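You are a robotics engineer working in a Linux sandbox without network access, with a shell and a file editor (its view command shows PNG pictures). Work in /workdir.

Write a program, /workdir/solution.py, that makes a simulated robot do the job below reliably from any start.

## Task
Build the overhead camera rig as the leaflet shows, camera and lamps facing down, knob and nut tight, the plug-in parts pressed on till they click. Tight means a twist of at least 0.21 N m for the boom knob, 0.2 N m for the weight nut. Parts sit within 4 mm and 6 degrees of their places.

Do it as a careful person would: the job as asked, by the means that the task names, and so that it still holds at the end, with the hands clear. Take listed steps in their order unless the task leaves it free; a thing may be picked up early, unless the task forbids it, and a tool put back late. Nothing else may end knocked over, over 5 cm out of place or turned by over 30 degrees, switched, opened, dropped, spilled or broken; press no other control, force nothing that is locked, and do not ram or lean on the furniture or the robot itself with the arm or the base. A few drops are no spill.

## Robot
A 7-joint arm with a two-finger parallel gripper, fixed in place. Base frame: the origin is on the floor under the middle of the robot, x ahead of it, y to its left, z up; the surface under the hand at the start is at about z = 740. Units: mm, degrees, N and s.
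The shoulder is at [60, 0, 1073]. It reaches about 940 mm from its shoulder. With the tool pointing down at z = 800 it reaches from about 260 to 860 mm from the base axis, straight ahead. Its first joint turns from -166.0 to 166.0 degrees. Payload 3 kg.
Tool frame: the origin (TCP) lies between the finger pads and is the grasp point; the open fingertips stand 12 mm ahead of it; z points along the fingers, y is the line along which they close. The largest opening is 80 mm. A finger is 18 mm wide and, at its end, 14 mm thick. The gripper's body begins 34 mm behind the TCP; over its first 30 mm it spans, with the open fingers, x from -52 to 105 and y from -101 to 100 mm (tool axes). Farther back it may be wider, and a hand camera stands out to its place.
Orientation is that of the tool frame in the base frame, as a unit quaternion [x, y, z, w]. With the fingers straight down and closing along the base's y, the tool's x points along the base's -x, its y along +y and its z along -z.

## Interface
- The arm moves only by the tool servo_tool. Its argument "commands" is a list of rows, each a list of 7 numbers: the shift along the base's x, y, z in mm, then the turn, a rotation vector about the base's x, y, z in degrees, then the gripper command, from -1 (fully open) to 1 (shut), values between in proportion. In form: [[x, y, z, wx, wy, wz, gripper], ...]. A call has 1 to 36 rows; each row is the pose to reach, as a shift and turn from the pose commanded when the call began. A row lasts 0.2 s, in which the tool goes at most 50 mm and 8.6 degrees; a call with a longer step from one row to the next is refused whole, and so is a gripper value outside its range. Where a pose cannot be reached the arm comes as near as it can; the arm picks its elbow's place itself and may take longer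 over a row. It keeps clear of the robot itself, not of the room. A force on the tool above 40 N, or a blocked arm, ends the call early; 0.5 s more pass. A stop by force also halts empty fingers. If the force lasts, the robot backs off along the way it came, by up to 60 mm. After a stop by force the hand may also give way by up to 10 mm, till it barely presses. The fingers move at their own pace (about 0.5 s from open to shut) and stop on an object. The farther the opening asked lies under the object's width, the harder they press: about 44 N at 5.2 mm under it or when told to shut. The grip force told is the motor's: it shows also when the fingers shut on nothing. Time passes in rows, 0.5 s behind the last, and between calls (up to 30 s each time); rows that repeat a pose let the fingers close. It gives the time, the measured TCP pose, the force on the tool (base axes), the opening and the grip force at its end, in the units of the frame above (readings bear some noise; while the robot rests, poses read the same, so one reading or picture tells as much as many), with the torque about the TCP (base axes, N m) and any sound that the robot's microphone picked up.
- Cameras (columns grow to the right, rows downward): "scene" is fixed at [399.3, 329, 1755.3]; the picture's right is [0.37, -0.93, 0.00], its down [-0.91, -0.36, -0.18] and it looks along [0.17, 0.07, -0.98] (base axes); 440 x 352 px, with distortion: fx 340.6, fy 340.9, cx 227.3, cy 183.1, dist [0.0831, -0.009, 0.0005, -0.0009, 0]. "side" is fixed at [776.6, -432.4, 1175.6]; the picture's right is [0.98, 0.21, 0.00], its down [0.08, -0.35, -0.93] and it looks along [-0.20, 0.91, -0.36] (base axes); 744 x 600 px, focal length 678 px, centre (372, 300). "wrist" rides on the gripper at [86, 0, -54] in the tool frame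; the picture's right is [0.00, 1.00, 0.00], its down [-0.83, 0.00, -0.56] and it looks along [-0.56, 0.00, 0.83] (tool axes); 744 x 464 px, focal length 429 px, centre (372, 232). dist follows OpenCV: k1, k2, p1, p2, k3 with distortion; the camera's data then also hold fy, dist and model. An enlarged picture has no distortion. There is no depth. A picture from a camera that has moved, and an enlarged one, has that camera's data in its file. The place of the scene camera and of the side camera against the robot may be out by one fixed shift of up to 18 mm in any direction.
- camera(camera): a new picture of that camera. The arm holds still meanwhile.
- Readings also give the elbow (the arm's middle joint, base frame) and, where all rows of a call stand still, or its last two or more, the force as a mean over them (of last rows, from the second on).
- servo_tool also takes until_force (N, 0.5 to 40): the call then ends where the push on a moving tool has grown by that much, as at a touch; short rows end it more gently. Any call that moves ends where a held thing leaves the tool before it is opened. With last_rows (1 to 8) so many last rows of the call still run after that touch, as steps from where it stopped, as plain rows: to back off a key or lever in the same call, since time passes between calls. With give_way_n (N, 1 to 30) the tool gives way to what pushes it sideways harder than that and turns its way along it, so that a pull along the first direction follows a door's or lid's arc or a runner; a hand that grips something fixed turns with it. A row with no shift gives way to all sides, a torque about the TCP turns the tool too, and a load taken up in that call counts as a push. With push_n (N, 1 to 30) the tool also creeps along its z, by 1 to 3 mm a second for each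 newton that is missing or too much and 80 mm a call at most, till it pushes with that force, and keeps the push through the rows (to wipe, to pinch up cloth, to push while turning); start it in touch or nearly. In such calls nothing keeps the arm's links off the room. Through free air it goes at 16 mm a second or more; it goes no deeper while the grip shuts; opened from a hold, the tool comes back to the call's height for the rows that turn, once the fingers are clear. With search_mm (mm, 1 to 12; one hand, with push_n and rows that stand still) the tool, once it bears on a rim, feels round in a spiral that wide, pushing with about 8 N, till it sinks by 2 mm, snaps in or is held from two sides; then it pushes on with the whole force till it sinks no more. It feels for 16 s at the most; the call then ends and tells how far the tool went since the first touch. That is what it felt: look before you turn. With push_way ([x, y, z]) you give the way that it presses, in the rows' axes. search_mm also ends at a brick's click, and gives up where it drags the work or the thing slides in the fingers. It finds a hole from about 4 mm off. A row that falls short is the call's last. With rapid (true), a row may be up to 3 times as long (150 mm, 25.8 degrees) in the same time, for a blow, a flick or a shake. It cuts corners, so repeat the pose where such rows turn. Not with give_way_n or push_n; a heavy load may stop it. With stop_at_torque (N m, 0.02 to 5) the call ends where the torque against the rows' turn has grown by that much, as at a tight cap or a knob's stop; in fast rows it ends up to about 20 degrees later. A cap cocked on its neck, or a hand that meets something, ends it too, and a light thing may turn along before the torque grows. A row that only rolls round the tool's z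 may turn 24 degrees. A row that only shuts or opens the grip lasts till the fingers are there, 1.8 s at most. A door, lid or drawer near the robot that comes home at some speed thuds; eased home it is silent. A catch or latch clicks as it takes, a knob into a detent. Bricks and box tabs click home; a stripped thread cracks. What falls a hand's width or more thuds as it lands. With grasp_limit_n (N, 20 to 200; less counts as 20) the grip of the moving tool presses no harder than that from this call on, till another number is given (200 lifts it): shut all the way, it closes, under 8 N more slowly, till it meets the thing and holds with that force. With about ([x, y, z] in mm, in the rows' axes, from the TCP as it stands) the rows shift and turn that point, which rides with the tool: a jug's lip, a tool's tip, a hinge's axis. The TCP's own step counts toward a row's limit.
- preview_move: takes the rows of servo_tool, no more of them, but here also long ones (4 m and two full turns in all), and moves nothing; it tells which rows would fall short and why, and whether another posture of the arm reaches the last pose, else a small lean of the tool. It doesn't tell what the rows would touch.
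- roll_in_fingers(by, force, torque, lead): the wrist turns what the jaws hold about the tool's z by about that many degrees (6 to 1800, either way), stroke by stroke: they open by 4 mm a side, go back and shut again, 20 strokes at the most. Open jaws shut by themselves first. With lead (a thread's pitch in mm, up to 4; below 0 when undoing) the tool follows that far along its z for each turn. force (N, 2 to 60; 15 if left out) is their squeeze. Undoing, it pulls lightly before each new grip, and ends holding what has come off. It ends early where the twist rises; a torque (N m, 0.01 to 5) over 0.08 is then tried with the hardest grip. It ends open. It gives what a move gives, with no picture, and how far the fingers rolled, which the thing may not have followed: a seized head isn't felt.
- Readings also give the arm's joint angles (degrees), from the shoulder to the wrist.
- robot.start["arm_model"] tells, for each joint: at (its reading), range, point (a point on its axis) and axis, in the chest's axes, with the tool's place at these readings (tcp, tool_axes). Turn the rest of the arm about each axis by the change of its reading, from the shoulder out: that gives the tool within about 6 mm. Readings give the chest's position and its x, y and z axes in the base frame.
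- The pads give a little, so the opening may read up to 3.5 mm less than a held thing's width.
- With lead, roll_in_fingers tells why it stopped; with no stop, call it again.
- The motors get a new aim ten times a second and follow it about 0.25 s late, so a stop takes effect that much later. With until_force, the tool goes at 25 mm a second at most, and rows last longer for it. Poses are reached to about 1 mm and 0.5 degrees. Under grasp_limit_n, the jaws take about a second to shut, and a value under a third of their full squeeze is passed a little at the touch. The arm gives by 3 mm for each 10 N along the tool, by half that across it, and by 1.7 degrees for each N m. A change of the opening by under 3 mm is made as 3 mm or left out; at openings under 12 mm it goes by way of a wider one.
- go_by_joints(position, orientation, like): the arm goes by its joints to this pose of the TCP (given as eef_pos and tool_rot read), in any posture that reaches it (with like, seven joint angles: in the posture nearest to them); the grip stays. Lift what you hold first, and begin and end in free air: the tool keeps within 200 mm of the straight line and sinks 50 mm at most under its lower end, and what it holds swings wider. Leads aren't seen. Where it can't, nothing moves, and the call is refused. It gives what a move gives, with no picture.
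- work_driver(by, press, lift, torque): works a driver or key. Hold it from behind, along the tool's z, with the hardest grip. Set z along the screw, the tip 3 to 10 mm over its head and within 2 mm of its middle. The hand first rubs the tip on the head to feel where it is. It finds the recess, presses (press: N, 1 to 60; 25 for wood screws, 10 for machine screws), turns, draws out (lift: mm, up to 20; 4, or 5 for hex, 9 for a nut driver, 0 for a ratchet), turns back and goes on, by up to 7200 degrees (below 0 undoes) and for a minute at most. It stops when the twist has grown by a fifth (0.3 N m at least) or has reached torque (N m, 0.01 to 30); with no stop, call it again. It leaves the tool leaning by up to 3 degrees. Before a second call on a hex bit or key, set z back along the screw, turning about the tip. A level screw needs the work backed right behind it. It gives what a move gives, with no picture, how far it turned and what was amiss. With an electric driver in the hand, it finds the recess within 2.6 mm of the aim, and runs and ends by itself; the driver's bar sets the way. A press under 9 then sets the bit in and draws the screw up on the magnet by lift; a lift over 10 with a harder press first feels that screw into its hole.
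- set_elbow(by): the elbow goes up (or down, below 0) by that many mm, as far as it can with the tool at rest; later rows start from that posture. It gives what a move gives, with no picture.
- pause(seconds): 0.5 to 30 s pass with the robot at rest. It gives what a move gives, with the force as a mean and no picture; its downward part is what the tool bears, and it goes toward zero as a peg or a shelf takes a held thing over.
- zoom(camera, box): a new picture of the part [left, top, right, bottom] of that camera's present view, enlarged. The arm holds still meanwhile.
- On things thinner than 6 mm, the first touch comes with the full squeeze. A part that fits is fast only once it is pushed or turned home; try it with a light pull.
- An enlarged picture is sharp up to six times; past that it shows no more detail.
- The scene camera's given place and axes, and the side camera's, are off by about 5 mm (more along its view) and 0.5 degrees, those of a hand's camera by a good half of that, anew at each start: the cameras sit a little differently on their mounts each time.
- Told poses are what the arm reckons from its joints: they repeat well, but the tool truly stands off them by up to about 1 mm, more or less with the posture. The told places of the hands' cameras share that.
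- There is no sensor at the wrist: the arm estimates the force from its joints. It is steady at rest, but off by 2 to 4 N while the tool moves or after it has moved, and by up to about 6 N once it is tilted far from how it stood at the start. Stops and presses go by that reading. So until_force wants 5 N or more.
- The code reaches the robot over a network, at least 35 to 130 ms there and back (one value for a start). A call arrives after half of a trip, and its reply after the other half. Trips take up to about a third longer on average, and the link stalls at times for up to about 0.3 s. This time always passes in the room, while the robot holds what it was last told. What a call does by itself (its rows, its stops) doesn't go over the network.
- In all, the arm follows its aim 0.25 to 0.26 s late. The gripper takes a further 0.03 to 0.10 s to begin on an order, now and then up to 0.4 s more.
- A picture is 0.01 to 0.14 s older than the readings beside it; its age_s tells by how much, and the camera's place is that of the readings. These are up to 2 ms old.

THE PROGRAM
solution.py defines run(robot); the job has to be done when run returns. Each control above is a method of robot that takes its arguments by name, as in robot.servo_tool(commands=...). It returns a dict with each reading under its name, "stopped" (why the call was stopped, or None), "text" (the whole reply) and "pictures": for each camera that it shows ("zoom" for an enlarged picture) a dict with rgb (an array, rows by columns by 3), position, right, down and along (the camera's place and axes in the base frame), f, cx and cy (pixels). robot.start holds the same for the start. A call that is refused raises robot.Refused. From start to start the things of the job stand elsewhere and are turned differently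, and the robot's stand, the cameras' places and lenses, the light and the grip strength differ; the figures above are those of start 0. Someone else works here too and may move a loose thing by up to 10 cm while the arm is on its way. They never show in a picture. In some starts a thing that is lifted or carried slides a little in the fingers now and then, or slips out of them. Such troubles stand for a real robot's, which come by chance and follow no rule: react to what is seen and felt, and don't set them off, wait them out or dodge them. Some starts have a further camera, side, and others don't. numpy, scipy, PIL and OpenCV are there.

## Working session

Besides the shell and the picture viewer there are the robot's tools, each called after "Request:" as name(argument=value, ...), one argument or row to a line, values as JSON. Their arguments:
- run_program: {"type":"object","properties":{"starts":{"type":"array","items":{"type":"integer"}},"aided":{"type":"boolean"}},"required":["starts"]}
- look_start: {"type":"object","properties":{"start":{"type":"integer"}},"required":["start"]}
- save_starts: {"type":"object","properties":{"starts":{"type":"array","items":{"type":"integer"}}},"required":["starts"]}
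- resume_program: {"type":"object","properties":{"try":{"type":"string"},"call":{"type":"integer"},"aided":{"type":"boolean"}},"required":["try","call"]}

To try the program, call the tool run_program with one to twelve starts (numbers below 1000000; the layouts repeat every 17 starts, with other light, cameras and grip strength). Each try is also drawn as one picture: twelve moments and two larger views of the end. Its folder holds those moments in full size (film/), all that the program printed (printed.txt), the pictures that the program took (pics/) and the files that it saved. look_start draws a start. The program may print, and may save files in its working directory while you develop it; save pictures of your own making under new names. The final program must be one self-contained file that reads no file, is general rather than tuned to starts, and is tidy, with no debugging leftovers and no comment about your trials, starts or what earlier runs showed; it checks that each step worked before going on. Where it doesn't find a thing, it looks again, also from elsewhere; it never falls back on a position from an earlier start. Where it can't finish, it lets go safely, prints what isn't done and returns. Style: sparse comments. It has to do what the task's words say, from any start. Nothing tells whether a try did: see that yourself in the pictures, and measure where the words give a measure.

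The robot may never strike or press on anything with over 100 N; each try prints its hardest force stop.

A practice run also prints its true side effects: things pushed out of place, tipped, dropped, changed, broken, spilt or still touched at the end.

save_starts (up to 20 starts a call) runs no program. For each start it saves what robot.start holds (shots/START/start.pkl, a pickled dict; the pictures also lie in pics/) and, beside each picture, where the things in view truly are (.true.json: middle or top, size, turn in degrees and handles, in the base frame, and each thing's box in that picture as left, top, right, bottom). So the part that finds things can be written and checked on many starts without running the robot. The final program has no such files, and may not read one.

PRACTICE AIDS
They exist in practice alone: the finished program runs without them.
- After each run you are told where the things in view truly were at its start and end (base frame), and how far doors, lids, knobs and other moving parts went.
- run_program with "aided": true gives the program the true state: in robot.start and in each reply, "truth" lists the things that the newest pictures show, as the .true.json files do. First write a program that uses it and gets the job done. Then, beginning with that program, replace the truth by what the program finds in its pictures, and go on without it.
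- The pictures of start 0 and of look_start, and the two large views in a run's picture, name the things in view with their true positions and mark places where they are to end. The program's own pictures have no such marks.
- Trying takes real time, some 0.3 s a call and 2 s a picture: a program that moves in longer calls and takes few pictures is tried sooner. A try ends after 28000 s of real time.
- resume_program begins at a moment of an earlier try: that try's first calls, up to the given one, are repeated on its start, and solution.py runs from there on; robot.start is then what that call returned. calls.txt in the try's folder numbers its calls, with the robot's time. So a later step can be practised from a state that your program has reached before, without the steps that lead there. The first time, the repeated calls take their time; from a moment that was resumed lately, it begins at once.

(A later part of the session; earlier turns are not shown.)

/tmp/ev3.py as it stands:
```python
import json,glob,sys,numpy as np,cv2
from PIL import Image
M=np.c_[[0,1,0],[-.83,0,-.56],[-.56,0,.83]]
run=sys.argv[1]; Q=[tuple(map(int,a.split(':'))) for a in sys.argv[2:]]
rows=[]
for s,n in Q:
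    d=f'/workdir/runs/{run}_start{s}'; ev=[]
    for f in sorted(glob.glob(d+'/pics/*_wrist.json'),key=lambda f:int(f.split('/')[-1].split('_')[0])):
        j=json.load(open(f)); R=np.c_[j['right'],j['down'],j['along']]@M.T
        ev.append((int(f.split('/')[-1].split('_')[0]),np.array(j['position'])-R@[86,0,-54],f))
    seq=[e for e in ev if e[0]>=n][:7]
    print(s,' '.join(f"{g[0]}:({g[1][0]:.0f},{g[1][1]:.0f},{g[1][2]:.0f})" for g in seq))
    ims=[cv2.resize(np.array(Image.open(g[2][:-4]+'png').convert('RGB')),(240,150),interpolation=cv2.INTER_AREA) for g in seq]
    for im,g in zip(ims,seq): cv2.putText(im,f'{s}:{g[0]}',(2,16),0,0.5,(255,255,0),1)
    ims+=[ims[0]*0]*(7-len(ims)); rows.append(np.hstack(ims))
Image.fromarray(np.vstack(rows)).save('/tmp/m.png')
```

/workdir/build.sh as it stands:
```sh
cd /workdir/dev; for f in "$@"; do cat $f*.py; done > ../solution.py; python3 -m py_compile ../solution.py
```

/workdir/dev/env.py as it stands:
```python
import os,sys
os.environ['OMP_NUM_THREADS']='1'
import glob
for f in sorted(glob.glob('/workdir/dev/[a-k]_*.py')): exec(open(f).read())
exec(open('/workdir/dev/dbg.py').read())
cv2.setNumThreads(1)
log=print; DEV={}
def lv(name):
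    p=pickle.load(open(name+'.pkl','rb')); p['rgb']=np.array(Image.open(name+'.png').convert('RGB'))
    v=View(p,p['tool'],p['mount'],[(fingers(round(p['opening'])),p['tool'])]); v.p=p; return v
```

View /tmp/m.png

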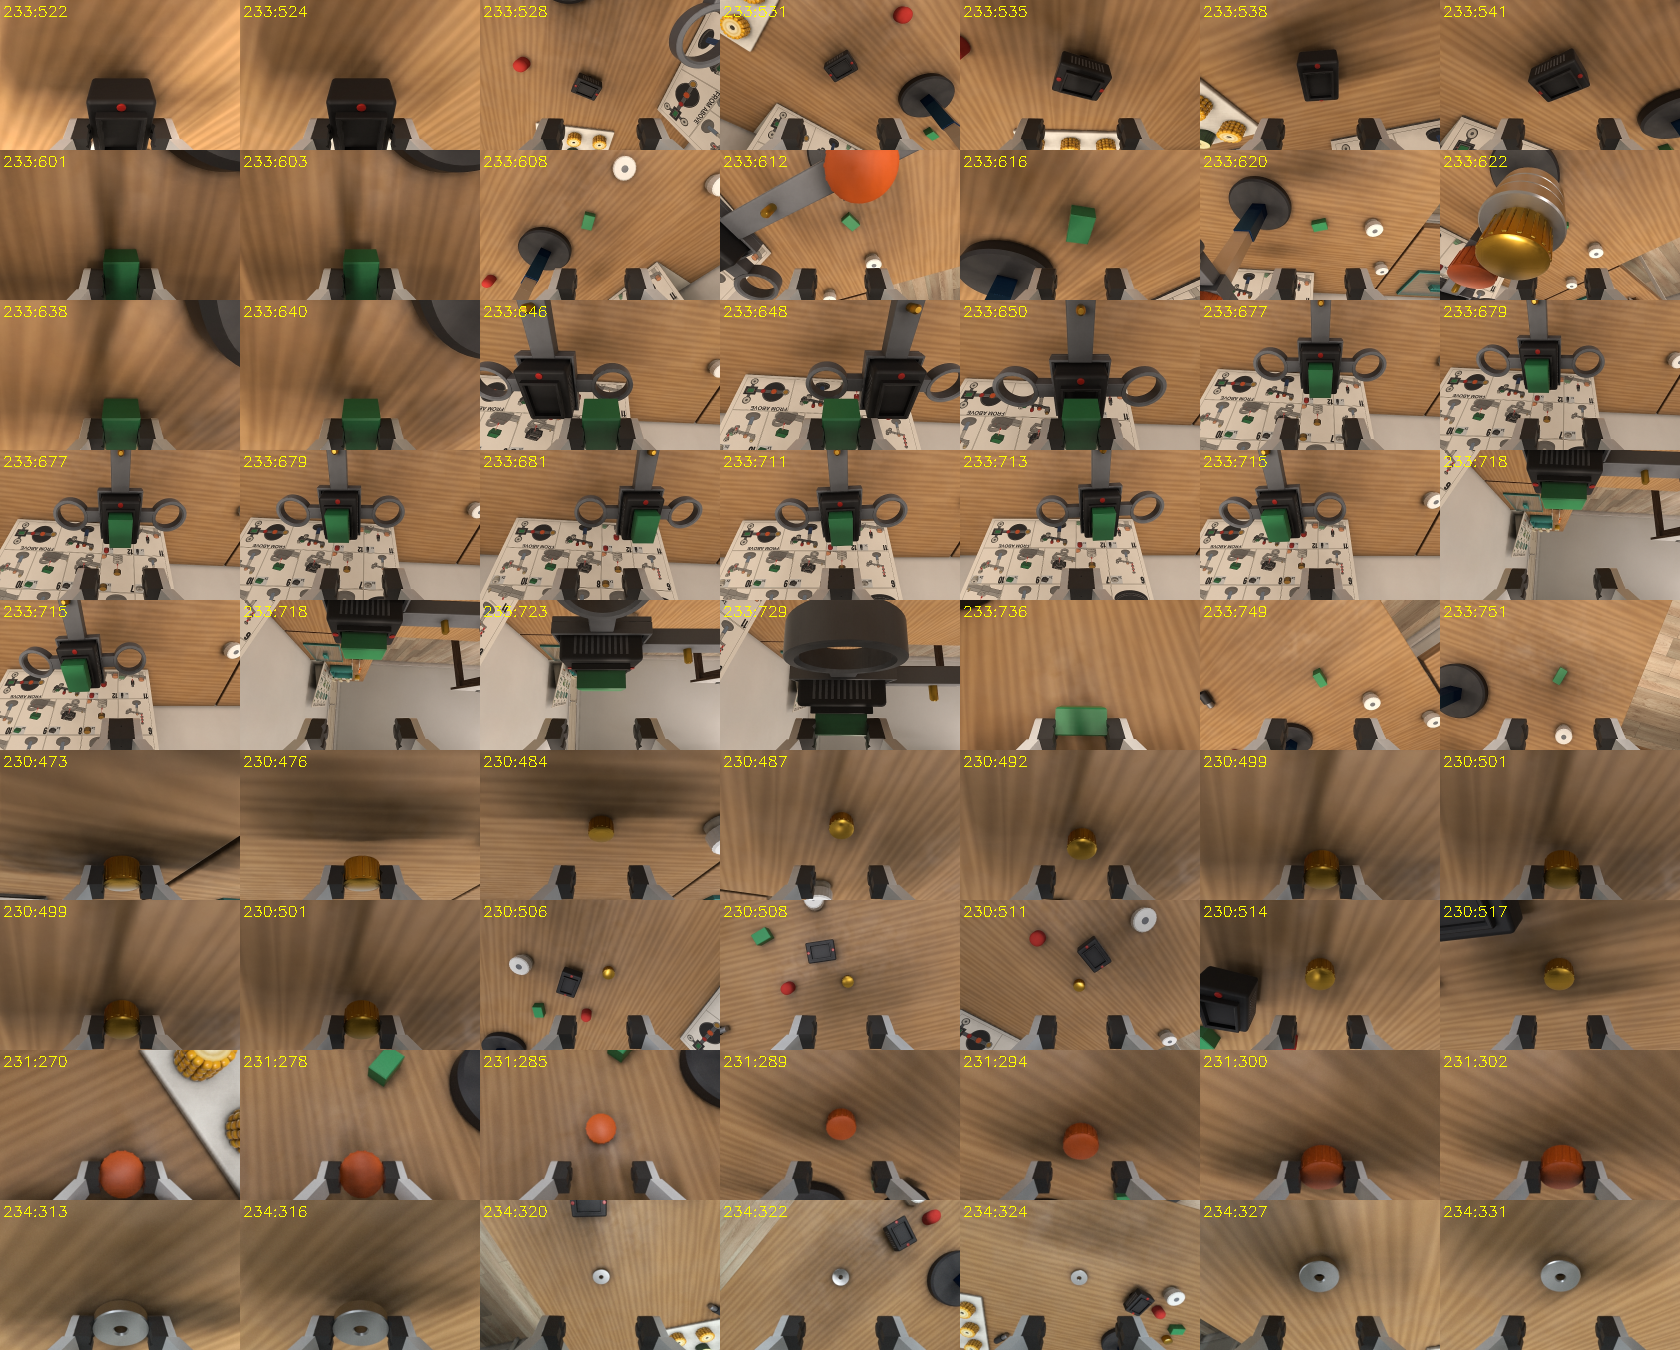

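```bash
cd /workdir && python3 /tmp/ev3.py 049 239:52 239:95 239:218 239:275 239:331 239:405 238:49 238:83 232:658 228:90
```

```text
239 55:(646,520,777) 64:(718,-60,807) 81:(715,-61,825) 86:(660,72,816) 91:(659,72,785) 98:(660,73,755) 103:(606,254,786)
239 98:(660,73,755) 103:(606,254,786) 113:(606,254,814) 118:(395,317,800) 123:(378,329,779) 130:(361,342,758) 132:(361,342,779)
239 220:(687,377,756) 227:(408,337,785) 241:(322,361,965) 244:(399,341,978) 246:(417,263,965) 248:(369,351,857) 251:(375,316,857)
239 277:(396,339,757) 279:(396,340,777) 287:(695,-74,937) 289:(742,-62,937) 292:(718,-64,929) 309:(728,-106,947) 313:(671,-86,982)
239 333:(771,376,762) 335:(770,375,782) 341:(764,-43,992) 343:(667,-69,992) 345:(726,-90,984) 356:(728,-105,1004) 358:(695,-78,1012)
239 407:(720,147,757) 414:(400,340,787) 423:(413,347,814) 428:(398,338,821) 433:(398,338,791) 439:(398,337,760) 441:(398,337,780)
238 51:(767,384,762) 58:(729,33,791) 67:(745,34,820) 72:(684,458,823) 78:(683,458,793) 85:(683,458,763) 91:(258,434,794)
238 85:(683,458,763) 91:(258,434,794) 100:(258,434,822) 106:(518,585,801) 112:(533,573,779) 118:(549,560,758) 120:(549,559,778)
232 660:(619,-467,757) 666:(450,-433,786) 675:(449,-434,814) 678:(464,-394,812) 683:(459,-408,785) 689:(455,-422,759) 691:(455,-423,779)
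228 92:(753,360,756) 99:(657,-110,786) 109:(657,-109,813) 116:(881,154,800) 122:(901,160,779) 128:(921,166,757) 135:(400,398,787)
```

View /tmp/m.png

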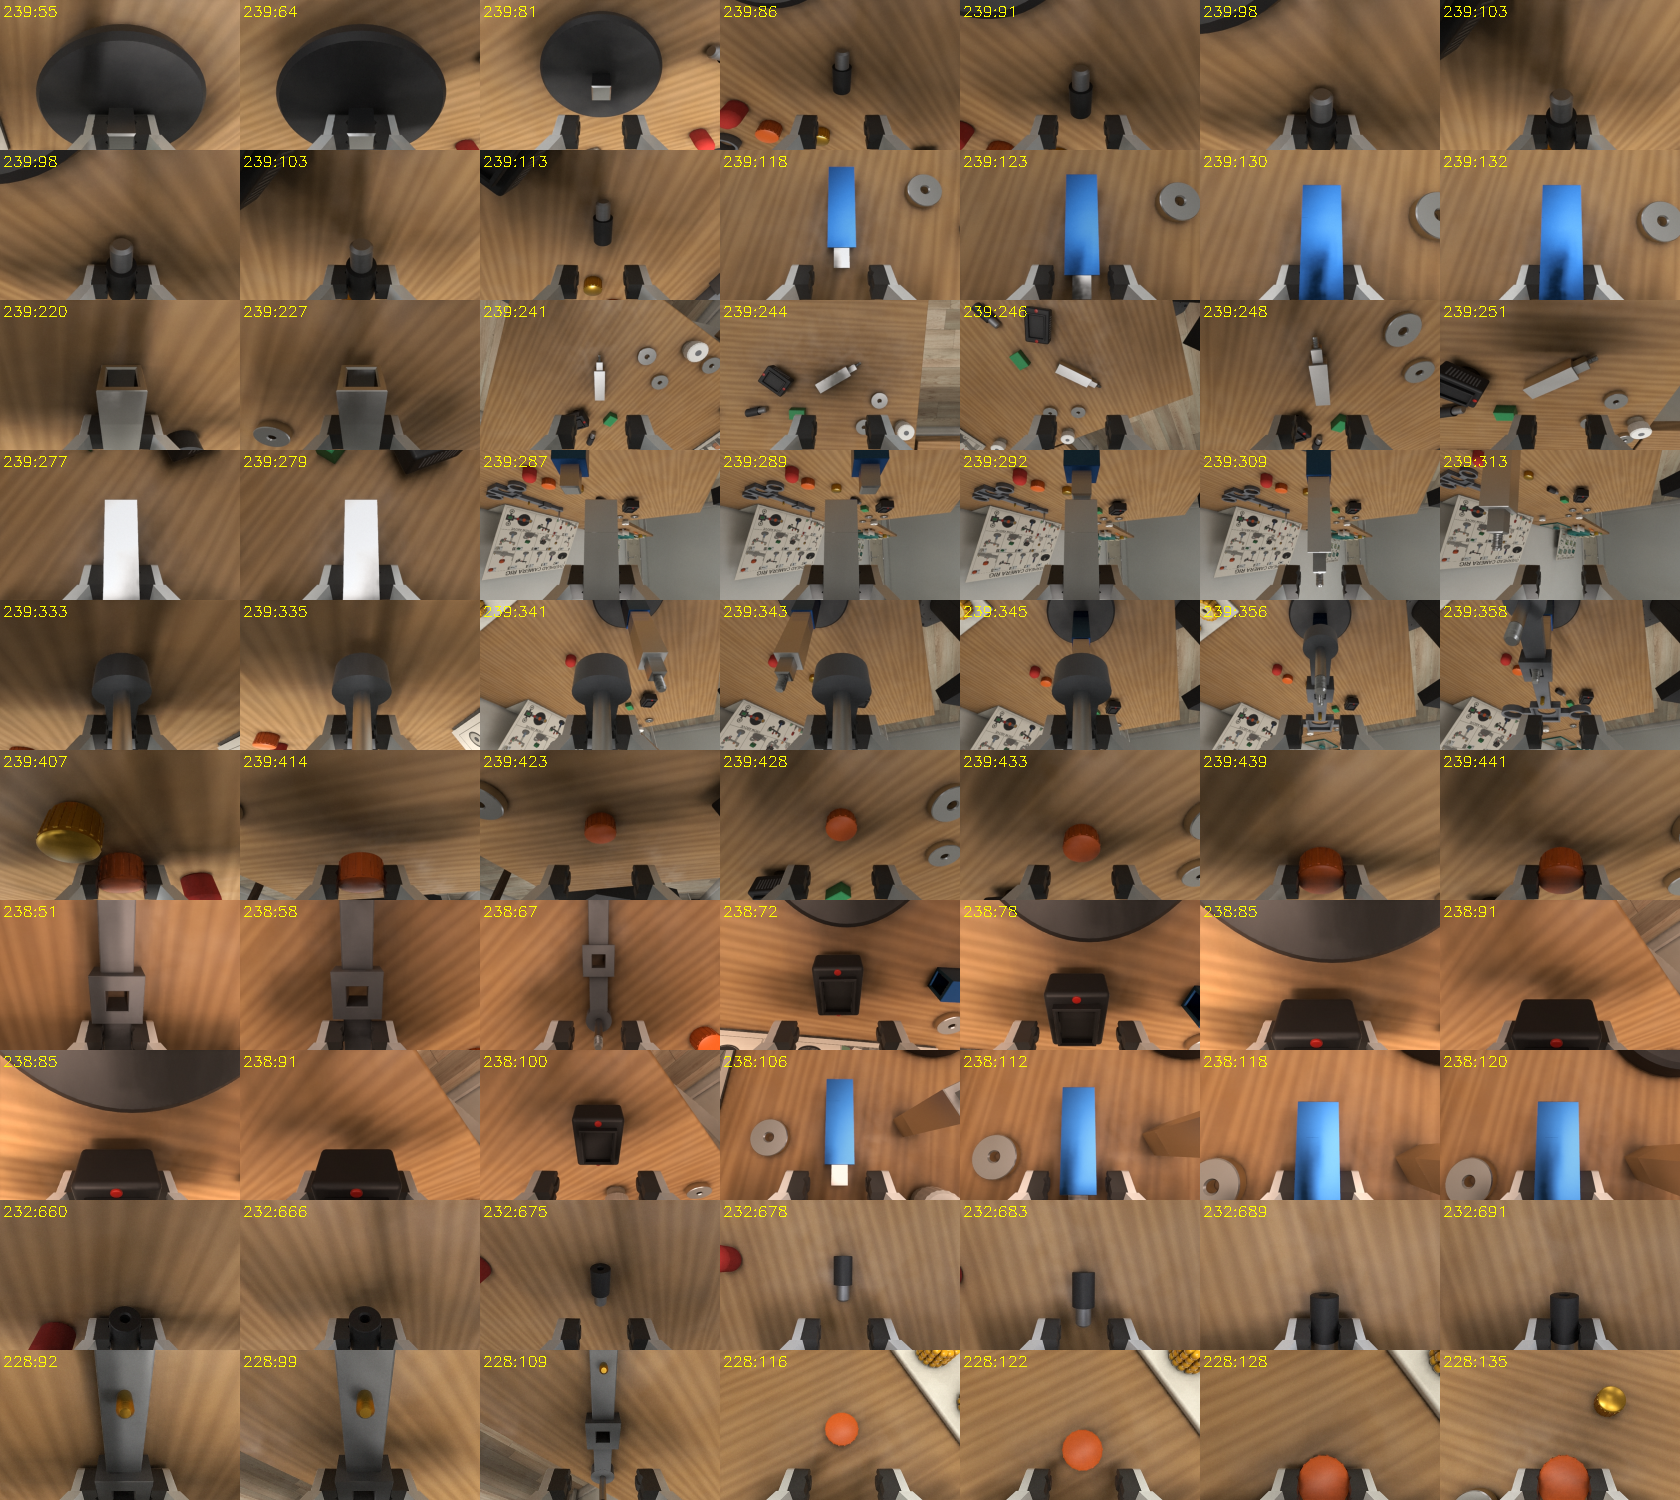

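```bash
cd /workdir && python3 /tmp/ev3.py 049 239:176 229:183 237:688; sed -n 268,342p dev/k_job.py; cat dev/resume.py | head -60; cat dev/dry.py | head -80
```

```text
239 182:(500,565,824) 184:(500,565,844) 191:(564,426,966) 194:(639,311,964) 198:(669,391,858) 201:(665,356,858) 204:(696,338,856)
229 185:(435,-604,757) 191:(132,-553,839) 200:(95,-574,850) 206:(134,-552,875) 211:(133,-552,845) 217:(133,-552,815) 219:(133,-552,835)
237 688:(656,492,1053) 690:(675,476,1054) 692:(595,520,965) 695:(682,412,965) 701:(435,137,1150) 704:(282,331,1150) 706:(333,441,1151)
        inner = face[np.argsort(np.linalg.norm(face - self.chain.shoulder, axis=1))[:len(face) // 3 + 1]]
        tops = face.mean(axis=0), inner.mean(axis=0)
        pushes = [push for push in self.pushes(part) if self.slides([part], push)]
        for push, top, tilt, yaw in itertools.product(pushes, tops, (15, 25, 35, 45), range(0, 360, 45)):
            R = turn(Z, self.bearing(top)) @ turn(Y, -tilt) @ turn(Z, yaw) @ DOWN
            lowest_tip = -np.sign(R[2].round(2)) * (9, 14, 12)
            tool = pose(top - R @ lowest_tip, R)
            q, stops = self.chain.posture(tool)[0], (50 * Z, 0 * Z, push / 2, push, push + 50 * Z)
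            if q is not None and all(self.fits(room, shifted(tool, d), q) for d in stops):
                log("drag", part.kind.name, push, tilt, yaw, top)  # DEV
                arm.open(0)
                self.way_out = Z
                self.travel(shifted(tool, 50 * Z), q)
                self.creep(shifted(tool, 8 * Z))
                idle, arm.sounds = arm.force, ""
                self.press(tool, 8, idle)
                arm.line(shifted(arm.tool, push), 3, until_force=20)
                log("dragged", arm.force - idle, arm.tool[:3, 3] - tool[:3, 3], arm.stopped)  # DEV
                arm.line(shifted(arm.tool, 50 * Z), 10)
                part.lose(top + push)
                return True
        return False

    def clear_round(self, part, plan):
        """Set aside a neighbour of a part so that a plan can be made; False if that doesn't help."""
        loose = [p for p in self.parts[1:] if p is not part and p.T is not None and not (p.built or p.perched)]
        loose = sorted(loose, key=lambda p: cKDTree(apply(p.T, p.kind.shape.corners)).query(part.T[:3, 3])[0])[:4]

        def helps(gone):
            with self.supposing(dict.fromkeys(gone)):
                return gone and plan()

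        if not helps(loose):
            return False
        for other in loose[::-1]:
            fewer = [p for p in loose if p is not other]
            loose = fewer if helps(fewer) else loose
        return any(self.move(p, self.plan_aside(p, 4)) or self.shove([p], self.pushes(p)) for p in loose)

    def make_room(self, part, plan):
        """Move a neighbour, the part itself or the rig, to get nearer to a plan; False if nothing helps."""
        alone, rig = [part] * (not part.perched), [p for p in self.parts if p.built or p.perched]
        pushes = self.pushes(part)
        return (self.clear_round(part, plan) or self.shove(alone, pushes)
                or self.clear_round(part, lambda: self.plan_shove(alone, pushes))
                or self.shove(rig, self.pushes(), plan))

    def loosen(self, part):
        """One move that makes a part easier to take; False if there is none."""
        return (self.move(part, self.plan_aside(part, 4)) or self.make_room(part, lambda: self.plan_aside(part))
                or (not part.perched and self.drag(part)))


class Builder(Handler):
    """Puts the parts on in their order, checking each."""

    def fetch(self, part):
        """One move that brings a part nearer to its seat; gives the stance there once the part is in hand."""
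        twins = [p for p in self.parts if p.kind is part.kind and not p.built and p.T is not None]
        for twin in [part] if part.perched else sorted(twins, key=lambda p: gap(p.T, self.base.T)[0]):
            stances = transfer(self.stand(twin, [twin.T]), self.stand(twin, [part.seat], part.lead))
            if stances:
                part.T, twin.T = twin.T, part.T
                log("fetch", part.kind.name, [(round(s.cost, 1), round(lean(-s.tool[:3, 2]))) for s in stances], stances[0].load.hold[:3, 3])  # DEV
                return stances[1] if self.take(part, stances[0]) else None
        if not self.loosen(part):
            raise NoPlan(f"the hand can't get at the {part.kind.name}")
        return None

    def aim(self, part, stance):
        """Look at the held part and its seat from close by; gives the seat, turned as the stance has it."""
        arm, parent = self.arm, part.parent
        above = shifted(nearest_alike(part.kind, part.seat, stance.T) @ arm.load.hold, (part.lead + 6) * Z)
        tools = self.lookouts(self.look(), above, stance.q, apply(part.seat, part.lead * Z), parent)
        views = self.look_from(tools, stance.q)
"""resume.py RUNDIR VIEW [extra.py]: solution.py that goes on from the state at that view; prints the call number"""
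import sys,pickle,base64,glob,subprocess,zlib
d='/workdir/runs/'+sys.argv[1]; n=int(sys.argv[2])
p=pickle.load(open(f'{d}/v{n:03d}.pkl','rb')); b=pickle.load(open(f'{d}/bench.pkl','rb'))
st=pickle.load(open('/workdir/shots/0/start.pkl','rb')); p['model']=st['arm_model']; p['scene']={k:v for k,v in st['pictures']['scene'].items() if k!='rgb'}
subprocess.run('cd /workdir; sh build.sh a_ b_ c_ d_k e_ f_ g_ h_ i_ j_ k_ z_d',shell=True)
s=open('/workdir/solution.py').read()+f'''
import base64, zlib
STATE = pickle.loads(zlib.decompress(base64.b64decode({base64.b64encode(zlib.compress(pickle.dumps((p,b))))!r})))
def survey(self):
    p, b = STATE; self.bench.__dict__.update(b); self.arm.mount = p["mount"]; self.charted = True
    for k, (x, (T, built)) in enumerate(zip(self.parts, p["parts"])):
        x.T, x.built = T, built; x.fast = x.fast or built
        if "flags" in p: x.perched, x.fast, x.tumbled = p["flags"][k]
    self.site = self.base.T
    if p["load"]:
        self.carried = x = next(x for x in self.parts if x.kind.name == p["load"][0] and not x.built); x.misses = 1
        self.arm.load = Load(x.kind, p["load"][1], self.arm.opening); self.arm.grip = 1.0
Builder.survey = survey
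_run2 = run
def run(robot):
    robot.start.setdefault("arm_model", STATE[0]["model"]); robot.start["pictures"].setdefault("scene", STATE[0]["scene"]); _run2(robot)
if STATE[0]["parts"][0][1]: Builder.choose_site = lambda self: None
'''+(open(sys.argv[3]).read() if len(sys.argv)>3 else '')
open('/workdir/solution.py','w').write(s)
print([l for l in open(d+'/calls.txt') if 'camera' in l][n-1])
"""dry.py FIRST LAST [slip share]: the planner on made-up layouts, with perfect eyes and no physics"""
__name__='x'; exec(open('/workdir/dev/show.py').read())
import time,traceback
np.set_printoptions(precision=0,suppress=True,linewidth=200)
W=pickle.load(open('/workdir/dev/worlds.pkl','rb')); ST=pickle.load(open('/workdir/shots/0/start.pkl','rb')); LINES=[]; DEV={'tail':0}
def log(*a):
    LINES.append(' '.join(map(str,a))); open(f'/tmp/dry{SEED[0]}.txt','w').write('\n'.join(LINES)+'\n')
SEED=[0]
class Robot:
    start=ST
    class Refused(Exception): pass
class DryArm(Arm):
    def follow(self,poses,**o):
        for T in poses:
            q,s=self.chain.posture(T,self.q,5)
            if q is None or s>40: raise Trouble('DRY unreachable')
            self.q,self.tool=q,T
    def shift(self,by=(0,0,0),rows=3,**o): self.follow([shifted(self.tool,by)])
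    def swing(self,a,q,speed): self.q,self.tool=q,self.chain.forward(q)[0]
    def open(self,o): self.load=None; self.opening=o if o>20 or not self.want else self.want; self.squeeze=40; self.want=0
    def look(self): return View(dict(rgb=np.zeros((464,744,3),np.uint8),f=429,cx=372,cy=232),self.tool,self.mount,[(fingers(round(self.opening)),self.tool)])
def fits(J,part,T,room,spots):
    P=apply(T,part.kind.shape.cloud); m=apply(T,part.kind.shape.middle); r=np.linalg.norm((m-chain.shoulder)[:2])
    if not 300<r<(835 if part.kind in(BOOM,BASE,THICK) else 884) or spots(P).min()<12: return False
    for s,U in J.things(part):
        if np.linalg.norm(apply(U,s.middle)-m)<s.radius+part.kind.shape.radius+room+5:
            if s.depth(apply(inv(U),P)).max()>0 or part.kind.shape.depth(apply(inv(T)@U,s.cloud)).max()>0: return False
            if room and cKDTree(apply(U,s.cloud)[:,:2]).query(P[:,:2])[0].min()<room: return False
    return True
_lose=Part.lose
def lose(self,near): self.was=self.T; _lose(self,near)
Part.lose=lose
class Dry(Builder):
    def __init__(self,seed,slips):
        global Arm
        super().__init__(Robot); self.arm=DryArm(Robot); self.arm.want=0; self.rng=np.random.default_rng(seed); self.seed,self.slips,self.fell=seed,slips,{}
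    def survey(self):
        if self.seed>=100:
            v=next(v for v in (rv(self.seed,n) for n in range(9,14)) if v.parts[2].T is not None); B=self.bench=bench_of(v); self.inland=B.spots()[1]
            self.overlook(NEAR_ROW[:1],B.centre); self.charted=True
            for p,o in zip(self.parts,v.parts): p.T=o.T
            return
        rng=self.rng; w=W[sorted(W)[self.seed%len(W)]]; B=self.bench=Bench(740,w['centre']); B.add_leaflet(*w['leaf']); B.bare,B.clutter=w['bare'],w['clutter']; self.inland=B.spots()[1]
        self.overlook(NEAR_ROW[:1],B.centre); self.charted=True
        for k in [0,3,1,2,*range(4,15)]:
            p=self.parts[k]; T=w['parts'][k]
            while self.seed>=len(W) and not(k in(0,3) and T is w['parts'][k] and rng.random()<.6 and fits(self,p,T,5,self.inland)):
                xy=apply(w['leaf'][0],(rng.uniform(-340,425),rng.uniform(-500,-10),0))
                T=placed(shifted(p.kind.rests[0],740*Z),(*xy[:2],rng.uniform(0,7)))
                if fits(self,p,T,18,self.inland): break
            p.T=T
    def examine(self,*a): pass
    refresh=confirm_rig=ease=find_rig=examine
    def gauge(self,views): return True
    def track(self,*a): return 1
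    def seat_in(self,views,part): return part.seat
    def press(self,goal,*a): self.arm.line(goal); self.arm.sounds='snap'; return 0
    def creep(self,tool,step=4): self.arm.stopped=None; self.arm.line(tool,10)
    def judge(self,part,views): part.T,part.perched,part.built=part.seat,True,True
    def screw_down(self,part): part.fast=True; self.arm.line(shifted(self.arm.tool,60*Z))
    def inspect(self,part):
        if part not in self.fell: super().inspect(part)
        else: part.lose(self.arm.tool[:3,3])
    def take(self,part,stance):
        was=part.T; _open=self.arm.open
        def op(o): self.arm.want=stance.load.width if o<stance.load.width-3 else 0; _open(o)
        self.arm.open=op
        try: r=super().take(part,stance)
        finally: del self.arm.open
        rng=self.rng
        if r and part is not self.base and rng.random()<self.slips:
            while True:
                xy=self.base.T[:3,3]+rng.normal(0,90,3) if rng.random()<.5 else was[:3,3]+rng.random()*(self.base.T-was)[:3,3]+rng.normal(0,50,3)
                on=np.linalg.norm((xy-self.base.T[:3,3])[:2])<55 and part.kind is not BOOM
                T=placed(shifted(part.kind.rests[rng.integers(len(part.kind.rests))],(740.1+20*on)*Z),(*xy[:2],rng.uniform(0,7)))
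                if fits(self,part,T,0,self.inland): break
            self.fell[part]=T; self.arm.load=None; self.arm.opening=0
            raise Trouble(f'DRY slip {part.kind.name} up{T[2,2]:.0f} at {apply(inv(self.base.T)@T,part.kind.shape.middle)}')
        return r
    def lay_down(self): raise Trouble('DRY lay_down')
```

View /tmp/m.png

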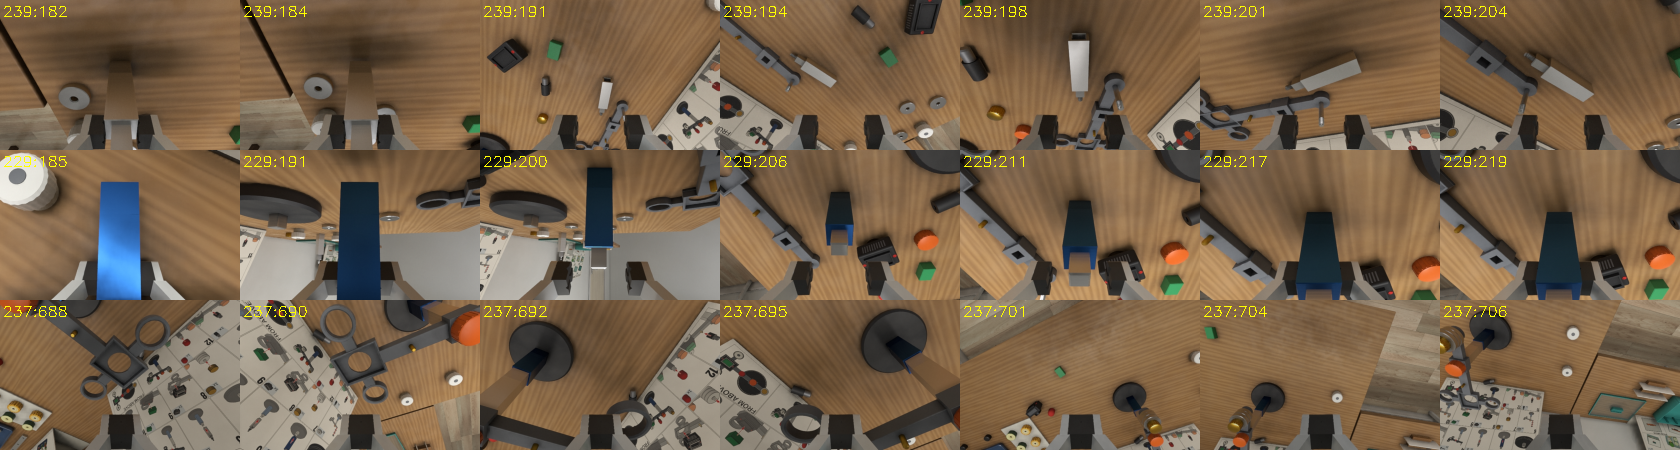

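```bash
cd /workdir && cat dev/show.py | head -50; cat dev/z_dev.py; sh build.sh a_ b_ c_ d_k e_ f_ g_ h_ i_ j_ k_ z_d; wc -l solution.py final_v4.py
```

```text
exec(open('/workdir/dev/env.py').read())
KINDS={k.name:k for k in kinds().values()}
def rv(s,n):
    d=sorted(glob.glob(f'/workdir/runs/*_start{s}'))[-1] if '/' not in str(s) else s
    p=pickle.load(open(f'{d}/v{n:03d}.pkl','rb')); p['rgb']=np.array(Image.open(f'{d}/v{n:03d}.jpg').convert('RGB'))
    v=View(p,p['tool'],p['mount'],[(fingers(round(p['opening'])),p['tool'])]); v.p=p; v.dir=d
    v.parts=parts_list()
    for x,(T,b) in zip(v.parts,p['parts']): x.T,x.built=T,b
    v.load=p['load'] and (KINDS[p['load'][0]].shape,v.tool@inv(p['load'][1]))
    return v
def bench_of(v):
    B=Bench(740,np.zeros(3)); B.__dict__.update(pickle.load(open(v.dir+'/bench.pkl','rb')))
    back=-np.array(B.walls[0][:3]); al=np.cross(back,Z); P=B.bulk[0][:,:3]; s=P@al; top=P[P[:,2].argmax()]; y0=B.walls[0][3]-125
    B.add_leaflet(pose(al*(s.max()+s.min())/2+back*y0+740*Z,np.c_[al,back,Z]),np.ptp(s),np.degrees(np.arctan2(top@back-y0,top[2]-740))); return B
chain=Chain(pickle.load(open('/workdir/shots/0/start.pkl','rb')))
if __name__=='__main__':
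    ims=[]
    for a in sys.argv[3:]:
        s,ns=a.split(':')
        for n in ns.split(','):
            v=rv(s,int(n.strip('r'))); th=[x.item for x in v.parts if x.T is not None]; im=v.rgb.copy()
            if 'r' not in n:
                if v.load: im=draw(v,[v.load],col=(255,0,255),im=im); v.blinds.append(v.load)
                for t in th: im=draw(v,[t],[o for o in th if o is not t],im=im)
            cv2.putText(im,f'{s}:{n}',(4,22),0,0.8,(255,255,0),2); ims.append(im)
    tile(ims,int(sys.argv[1]),'/tmp/m.png',int(sys.argv[2]))


import pickle, time, traceback
from PIL import Image
np.set_printoptions(precision=1, suppress=True, linewidth=200)
LOG = open("log.txt", "w")
DEV = dict(n=0, t=0, job=None, truth={})
def log(*a): print(f"{DEV['t']:.0f}|{DEV['n']}", *a, file=LOG, flush=True)
_note, _look, _init, _run = Arm.note, Scout.look, Scout.__init__, run
def note(self, reply):
    _note(self, reply); DEV["t"] = reply["time"]; DEV["tail"] = reply.get("fingers rolled"); DEV["text"] = " ".join(str(reply.get("text", ""))[:330].split())
    if reply.get("heard") or self.stopped and "as much as was asked" not in self.stopped: log("  reply", str(self.stopped)[:120], reply.get("heard"), self.force, [f.name for f in traceback.extract_stack()[-8:-2]])
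def look(self):
    v = _look(self); DEV["n"] += 1; name = f"v{DEV['n']:03d}"
    Image.fromarray(v.rgb).save(name + ".jpg", quality=97)
    L = self.arm.load
    pickle.dump(dict(f=v.f, cx=v.centre[0] + .5, cy=v.centre[1] + .5, tool=v.tool, mount=v.mount, opening=self.arm.opening, q=self.arm.q,
        load=L and (L.kind.name, L.hold), parts=[(p.T, p.built) for p in self.parts], table=self.bench.height, flags=[(p.perched, p.fast, 0) for p in self.parts]), open(name + ".pkl", "wb"))
    return v
def init(self, robot): _init(self, robot); DEV["job"] = self
Arm.note, Scout.look, Scout.__init__ = note, look, init
def run(robot):
    try: _run(robot)
    except Exception: log(traceback.format_exc()); print("CRASH", traceback.format_exc()[-300:])
    pickle.dump({k: v for k, v in vars(DEV["job"].bench).items() if k != "boards"}, open("bench.pkl", "wb"))
    log("END cpu", round(time.process_time()))
  2338 solution.py
  2284 final_v4.py
  4622 total
```

Request:
run_program(
  starts=[237],
)

```text
start 237: the program ran to its end; ended at 1478 s after 763 calls; force stops 0; side effects: none; picture: runs/050_start237/film.png
truly, at the start (base frame, mm): rig base middle [575.0, 398.0, 761.0], turned -45.0 degrees; boom arm middle [746.0, 410.0, 768.0], turned -45.0 degrees; counterweight middle [262.0, 340.0, 745.0], turned 138.0 degrees; counterweight middle [560.0, 530.0, 745.0], turned -44.0 degrees; counterweight middle [382.0, 476.0, 745.0], turned -179.0 degrees; small camera middle [515.0, 281.0, 761.0], turned 43.0 degrees; puck lamp middle [440.0, 668.0, 755.0], turned 176.0 degrees; puck lamp middle [345.0, 541.0, 755.0], turned 87.0 degrees; thick pole middle [617.0, 618.0, 753.0], turned 3.0 degrees; thin pole middle [490.0, 601.0, 796.0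], turned -75.0 degrees; boom knob middle [582.0, 252.0, 749.0], turned -178.0 degrees; weight nut middle [457.0, 558.0, 748.0], turned -5.0 degrees; camera battery middle [563.0, 108.0, 749.0], turned -125.0 degrees; plug-in microphone middle [648.0, 263.0, 750.0], turned 152.0 degrees; foam windshield middle [745.0, 126.0, 755.0], turned -129.0 degrees
truly, at the end (base frame, mm): rig base middle [575.0, 398.0, 761.0], turned -46.0 degrees; boom arm middle [605.0, 427.0, 953.0], turned 44.0 degrees; counterweight middle [525.0, 348.0, 964.0], turned 107.0 degrees; counterweight middle [525.0, 349.0, 944.0], turned 31.0 degrees; counterweight middle [525.0, 348.0, 954.0], turned 7.0 degrees; small camera middle [670.0, 492.0, 938.0], turned 44.0 degrees; puck lamp middle [714.0, 448.0, 938.0], turned 115.0 degrees; puck lamp middle [628.0, 536.0, 938.0], turned -154.0 degrees; thick pole middle [575.0, 398.0, 813.0], turned -46.0 degrees; thin pole middle [575.0, 398.0, 902.0], turned -45.0 degrees; boom knob middle [575.0, 398.0, 954.0], turned -175.0 degrees; weight nut middle [525.0, 349.0, 978.0], turned 106.0 degrees; camera battery middle [670.0, 492.0, 965.0], turned -136.0 degrees; plug-in microphone middle [619.0, 441.0, 963.0], turned -34.0 degrees; foam windshield middle [619.0, 441.0, 984.0], turned -118.0 degrees
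The rig is built.
```

```bash
cd /workdir && cp final_v4.py solution.py && cmp solution.py final_v4.py && echo restored; ls runs/050_start237 | tail -n 8; grep -n -i "trouble\|site\|aside\|shove\|drag" runs/050_start237/log.txt | cut -c1-200; sed -n 80,130p dev/dry.py; cat dev/env.py
```

```text
restored
v168.jpg
v168.pkl
v169.jpg
v169.pkl
v170.jpg
v170.pkl
v171.jpg
v171.pkl
20:61|9 site 11.8 [573.9 398.4 740.1] [ 0.7  0.7 -0. ] 0.0 ['boom']
21:61|9 aside boom [698.2 -54.7 740.1] 1 [3.2, 1.5]
29:133|14 aside thick pole [253.1 489.7 753.6] 0 [3.8, 2.1]
217:1305|143 aside microphone [618.1 109.  750. ] 0 [2.4, 1.7]
    def lay_down(self): raise Trouble('DRY lay_down')
    def search(self,part):
        if part in self.fell: part.T=self.fell.pop(part)
        elif part.last is not None and getattr(part,'was',None) is not None:
            T=part.was
            if np.abs(T[2,:3]).max()<.99: k=np.abs(T[2,:3]).argmax(); v=T[:3,k]*np.sign(T[2,k]); T=pose(T[:3,3],turn(unit(np.cross(v,Z)),15)@T[:3,:3])
            T=shifted(T,(740.1-apply(T,part.kind.shape.corners)[:,2].min())*Z) if np.linalg.norm((apply(T,part.kind.core)-self.base.T[:3,3])[:2])>65 else T
            part.T=T
        else: part.missing=True
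def one(seed,slips):
    LINES.clear(); SEED[0]=seed; t=time.time(); J=Dry(seed,slips); end='ok'
    try: J.work()
    except Trouble as e: end=f'FAIL {e}'
    except Exception: end='CRASH '+traceback.format_exc()[-400:]
    open(f'/tmp/dry{seed}.txt','w').write('\n'.join(LINES)+'\n'); n=lambda w:sum(w in l for l in LINES)
    print(seed,f"{time.time()-t:.0f}s slip{n('DRY slip')} aside{n('aside')} shove{n('shove')} trouble{n('TROUBLE')-n('DRY slip')} noway{n('no free way')+n('no way to')}",end,flush=True); return J
if len(sys.argv)>2:
    for seed in range(int(sys.argv[1]),int(sys.argv[2])+1): one(seed,float(sys.argv[3]) if len(sys.argv)>3 else 0)
import os,sys
os.environ['OMP_NUM_THREADS']='1'
import glob
for f in sorted(glob.glob('/workdir/dev/[a-k]_*.py')): exec(open(f).read())
exec(open('/workdir/dev/dbg.py').read())
cv2.setNumThreads(1)
log=print; DEV={}
def lv(name):
    p=pickle.load(open(name+'.pkl','rb')); p['rgb']=np.array(Image.open(name+'.png').convert('RGB'))
    v=View(p,p['tool'],p['mount'],[(fingers(round(p['opening'])),p['tool'])]); v.p=p; return v
```

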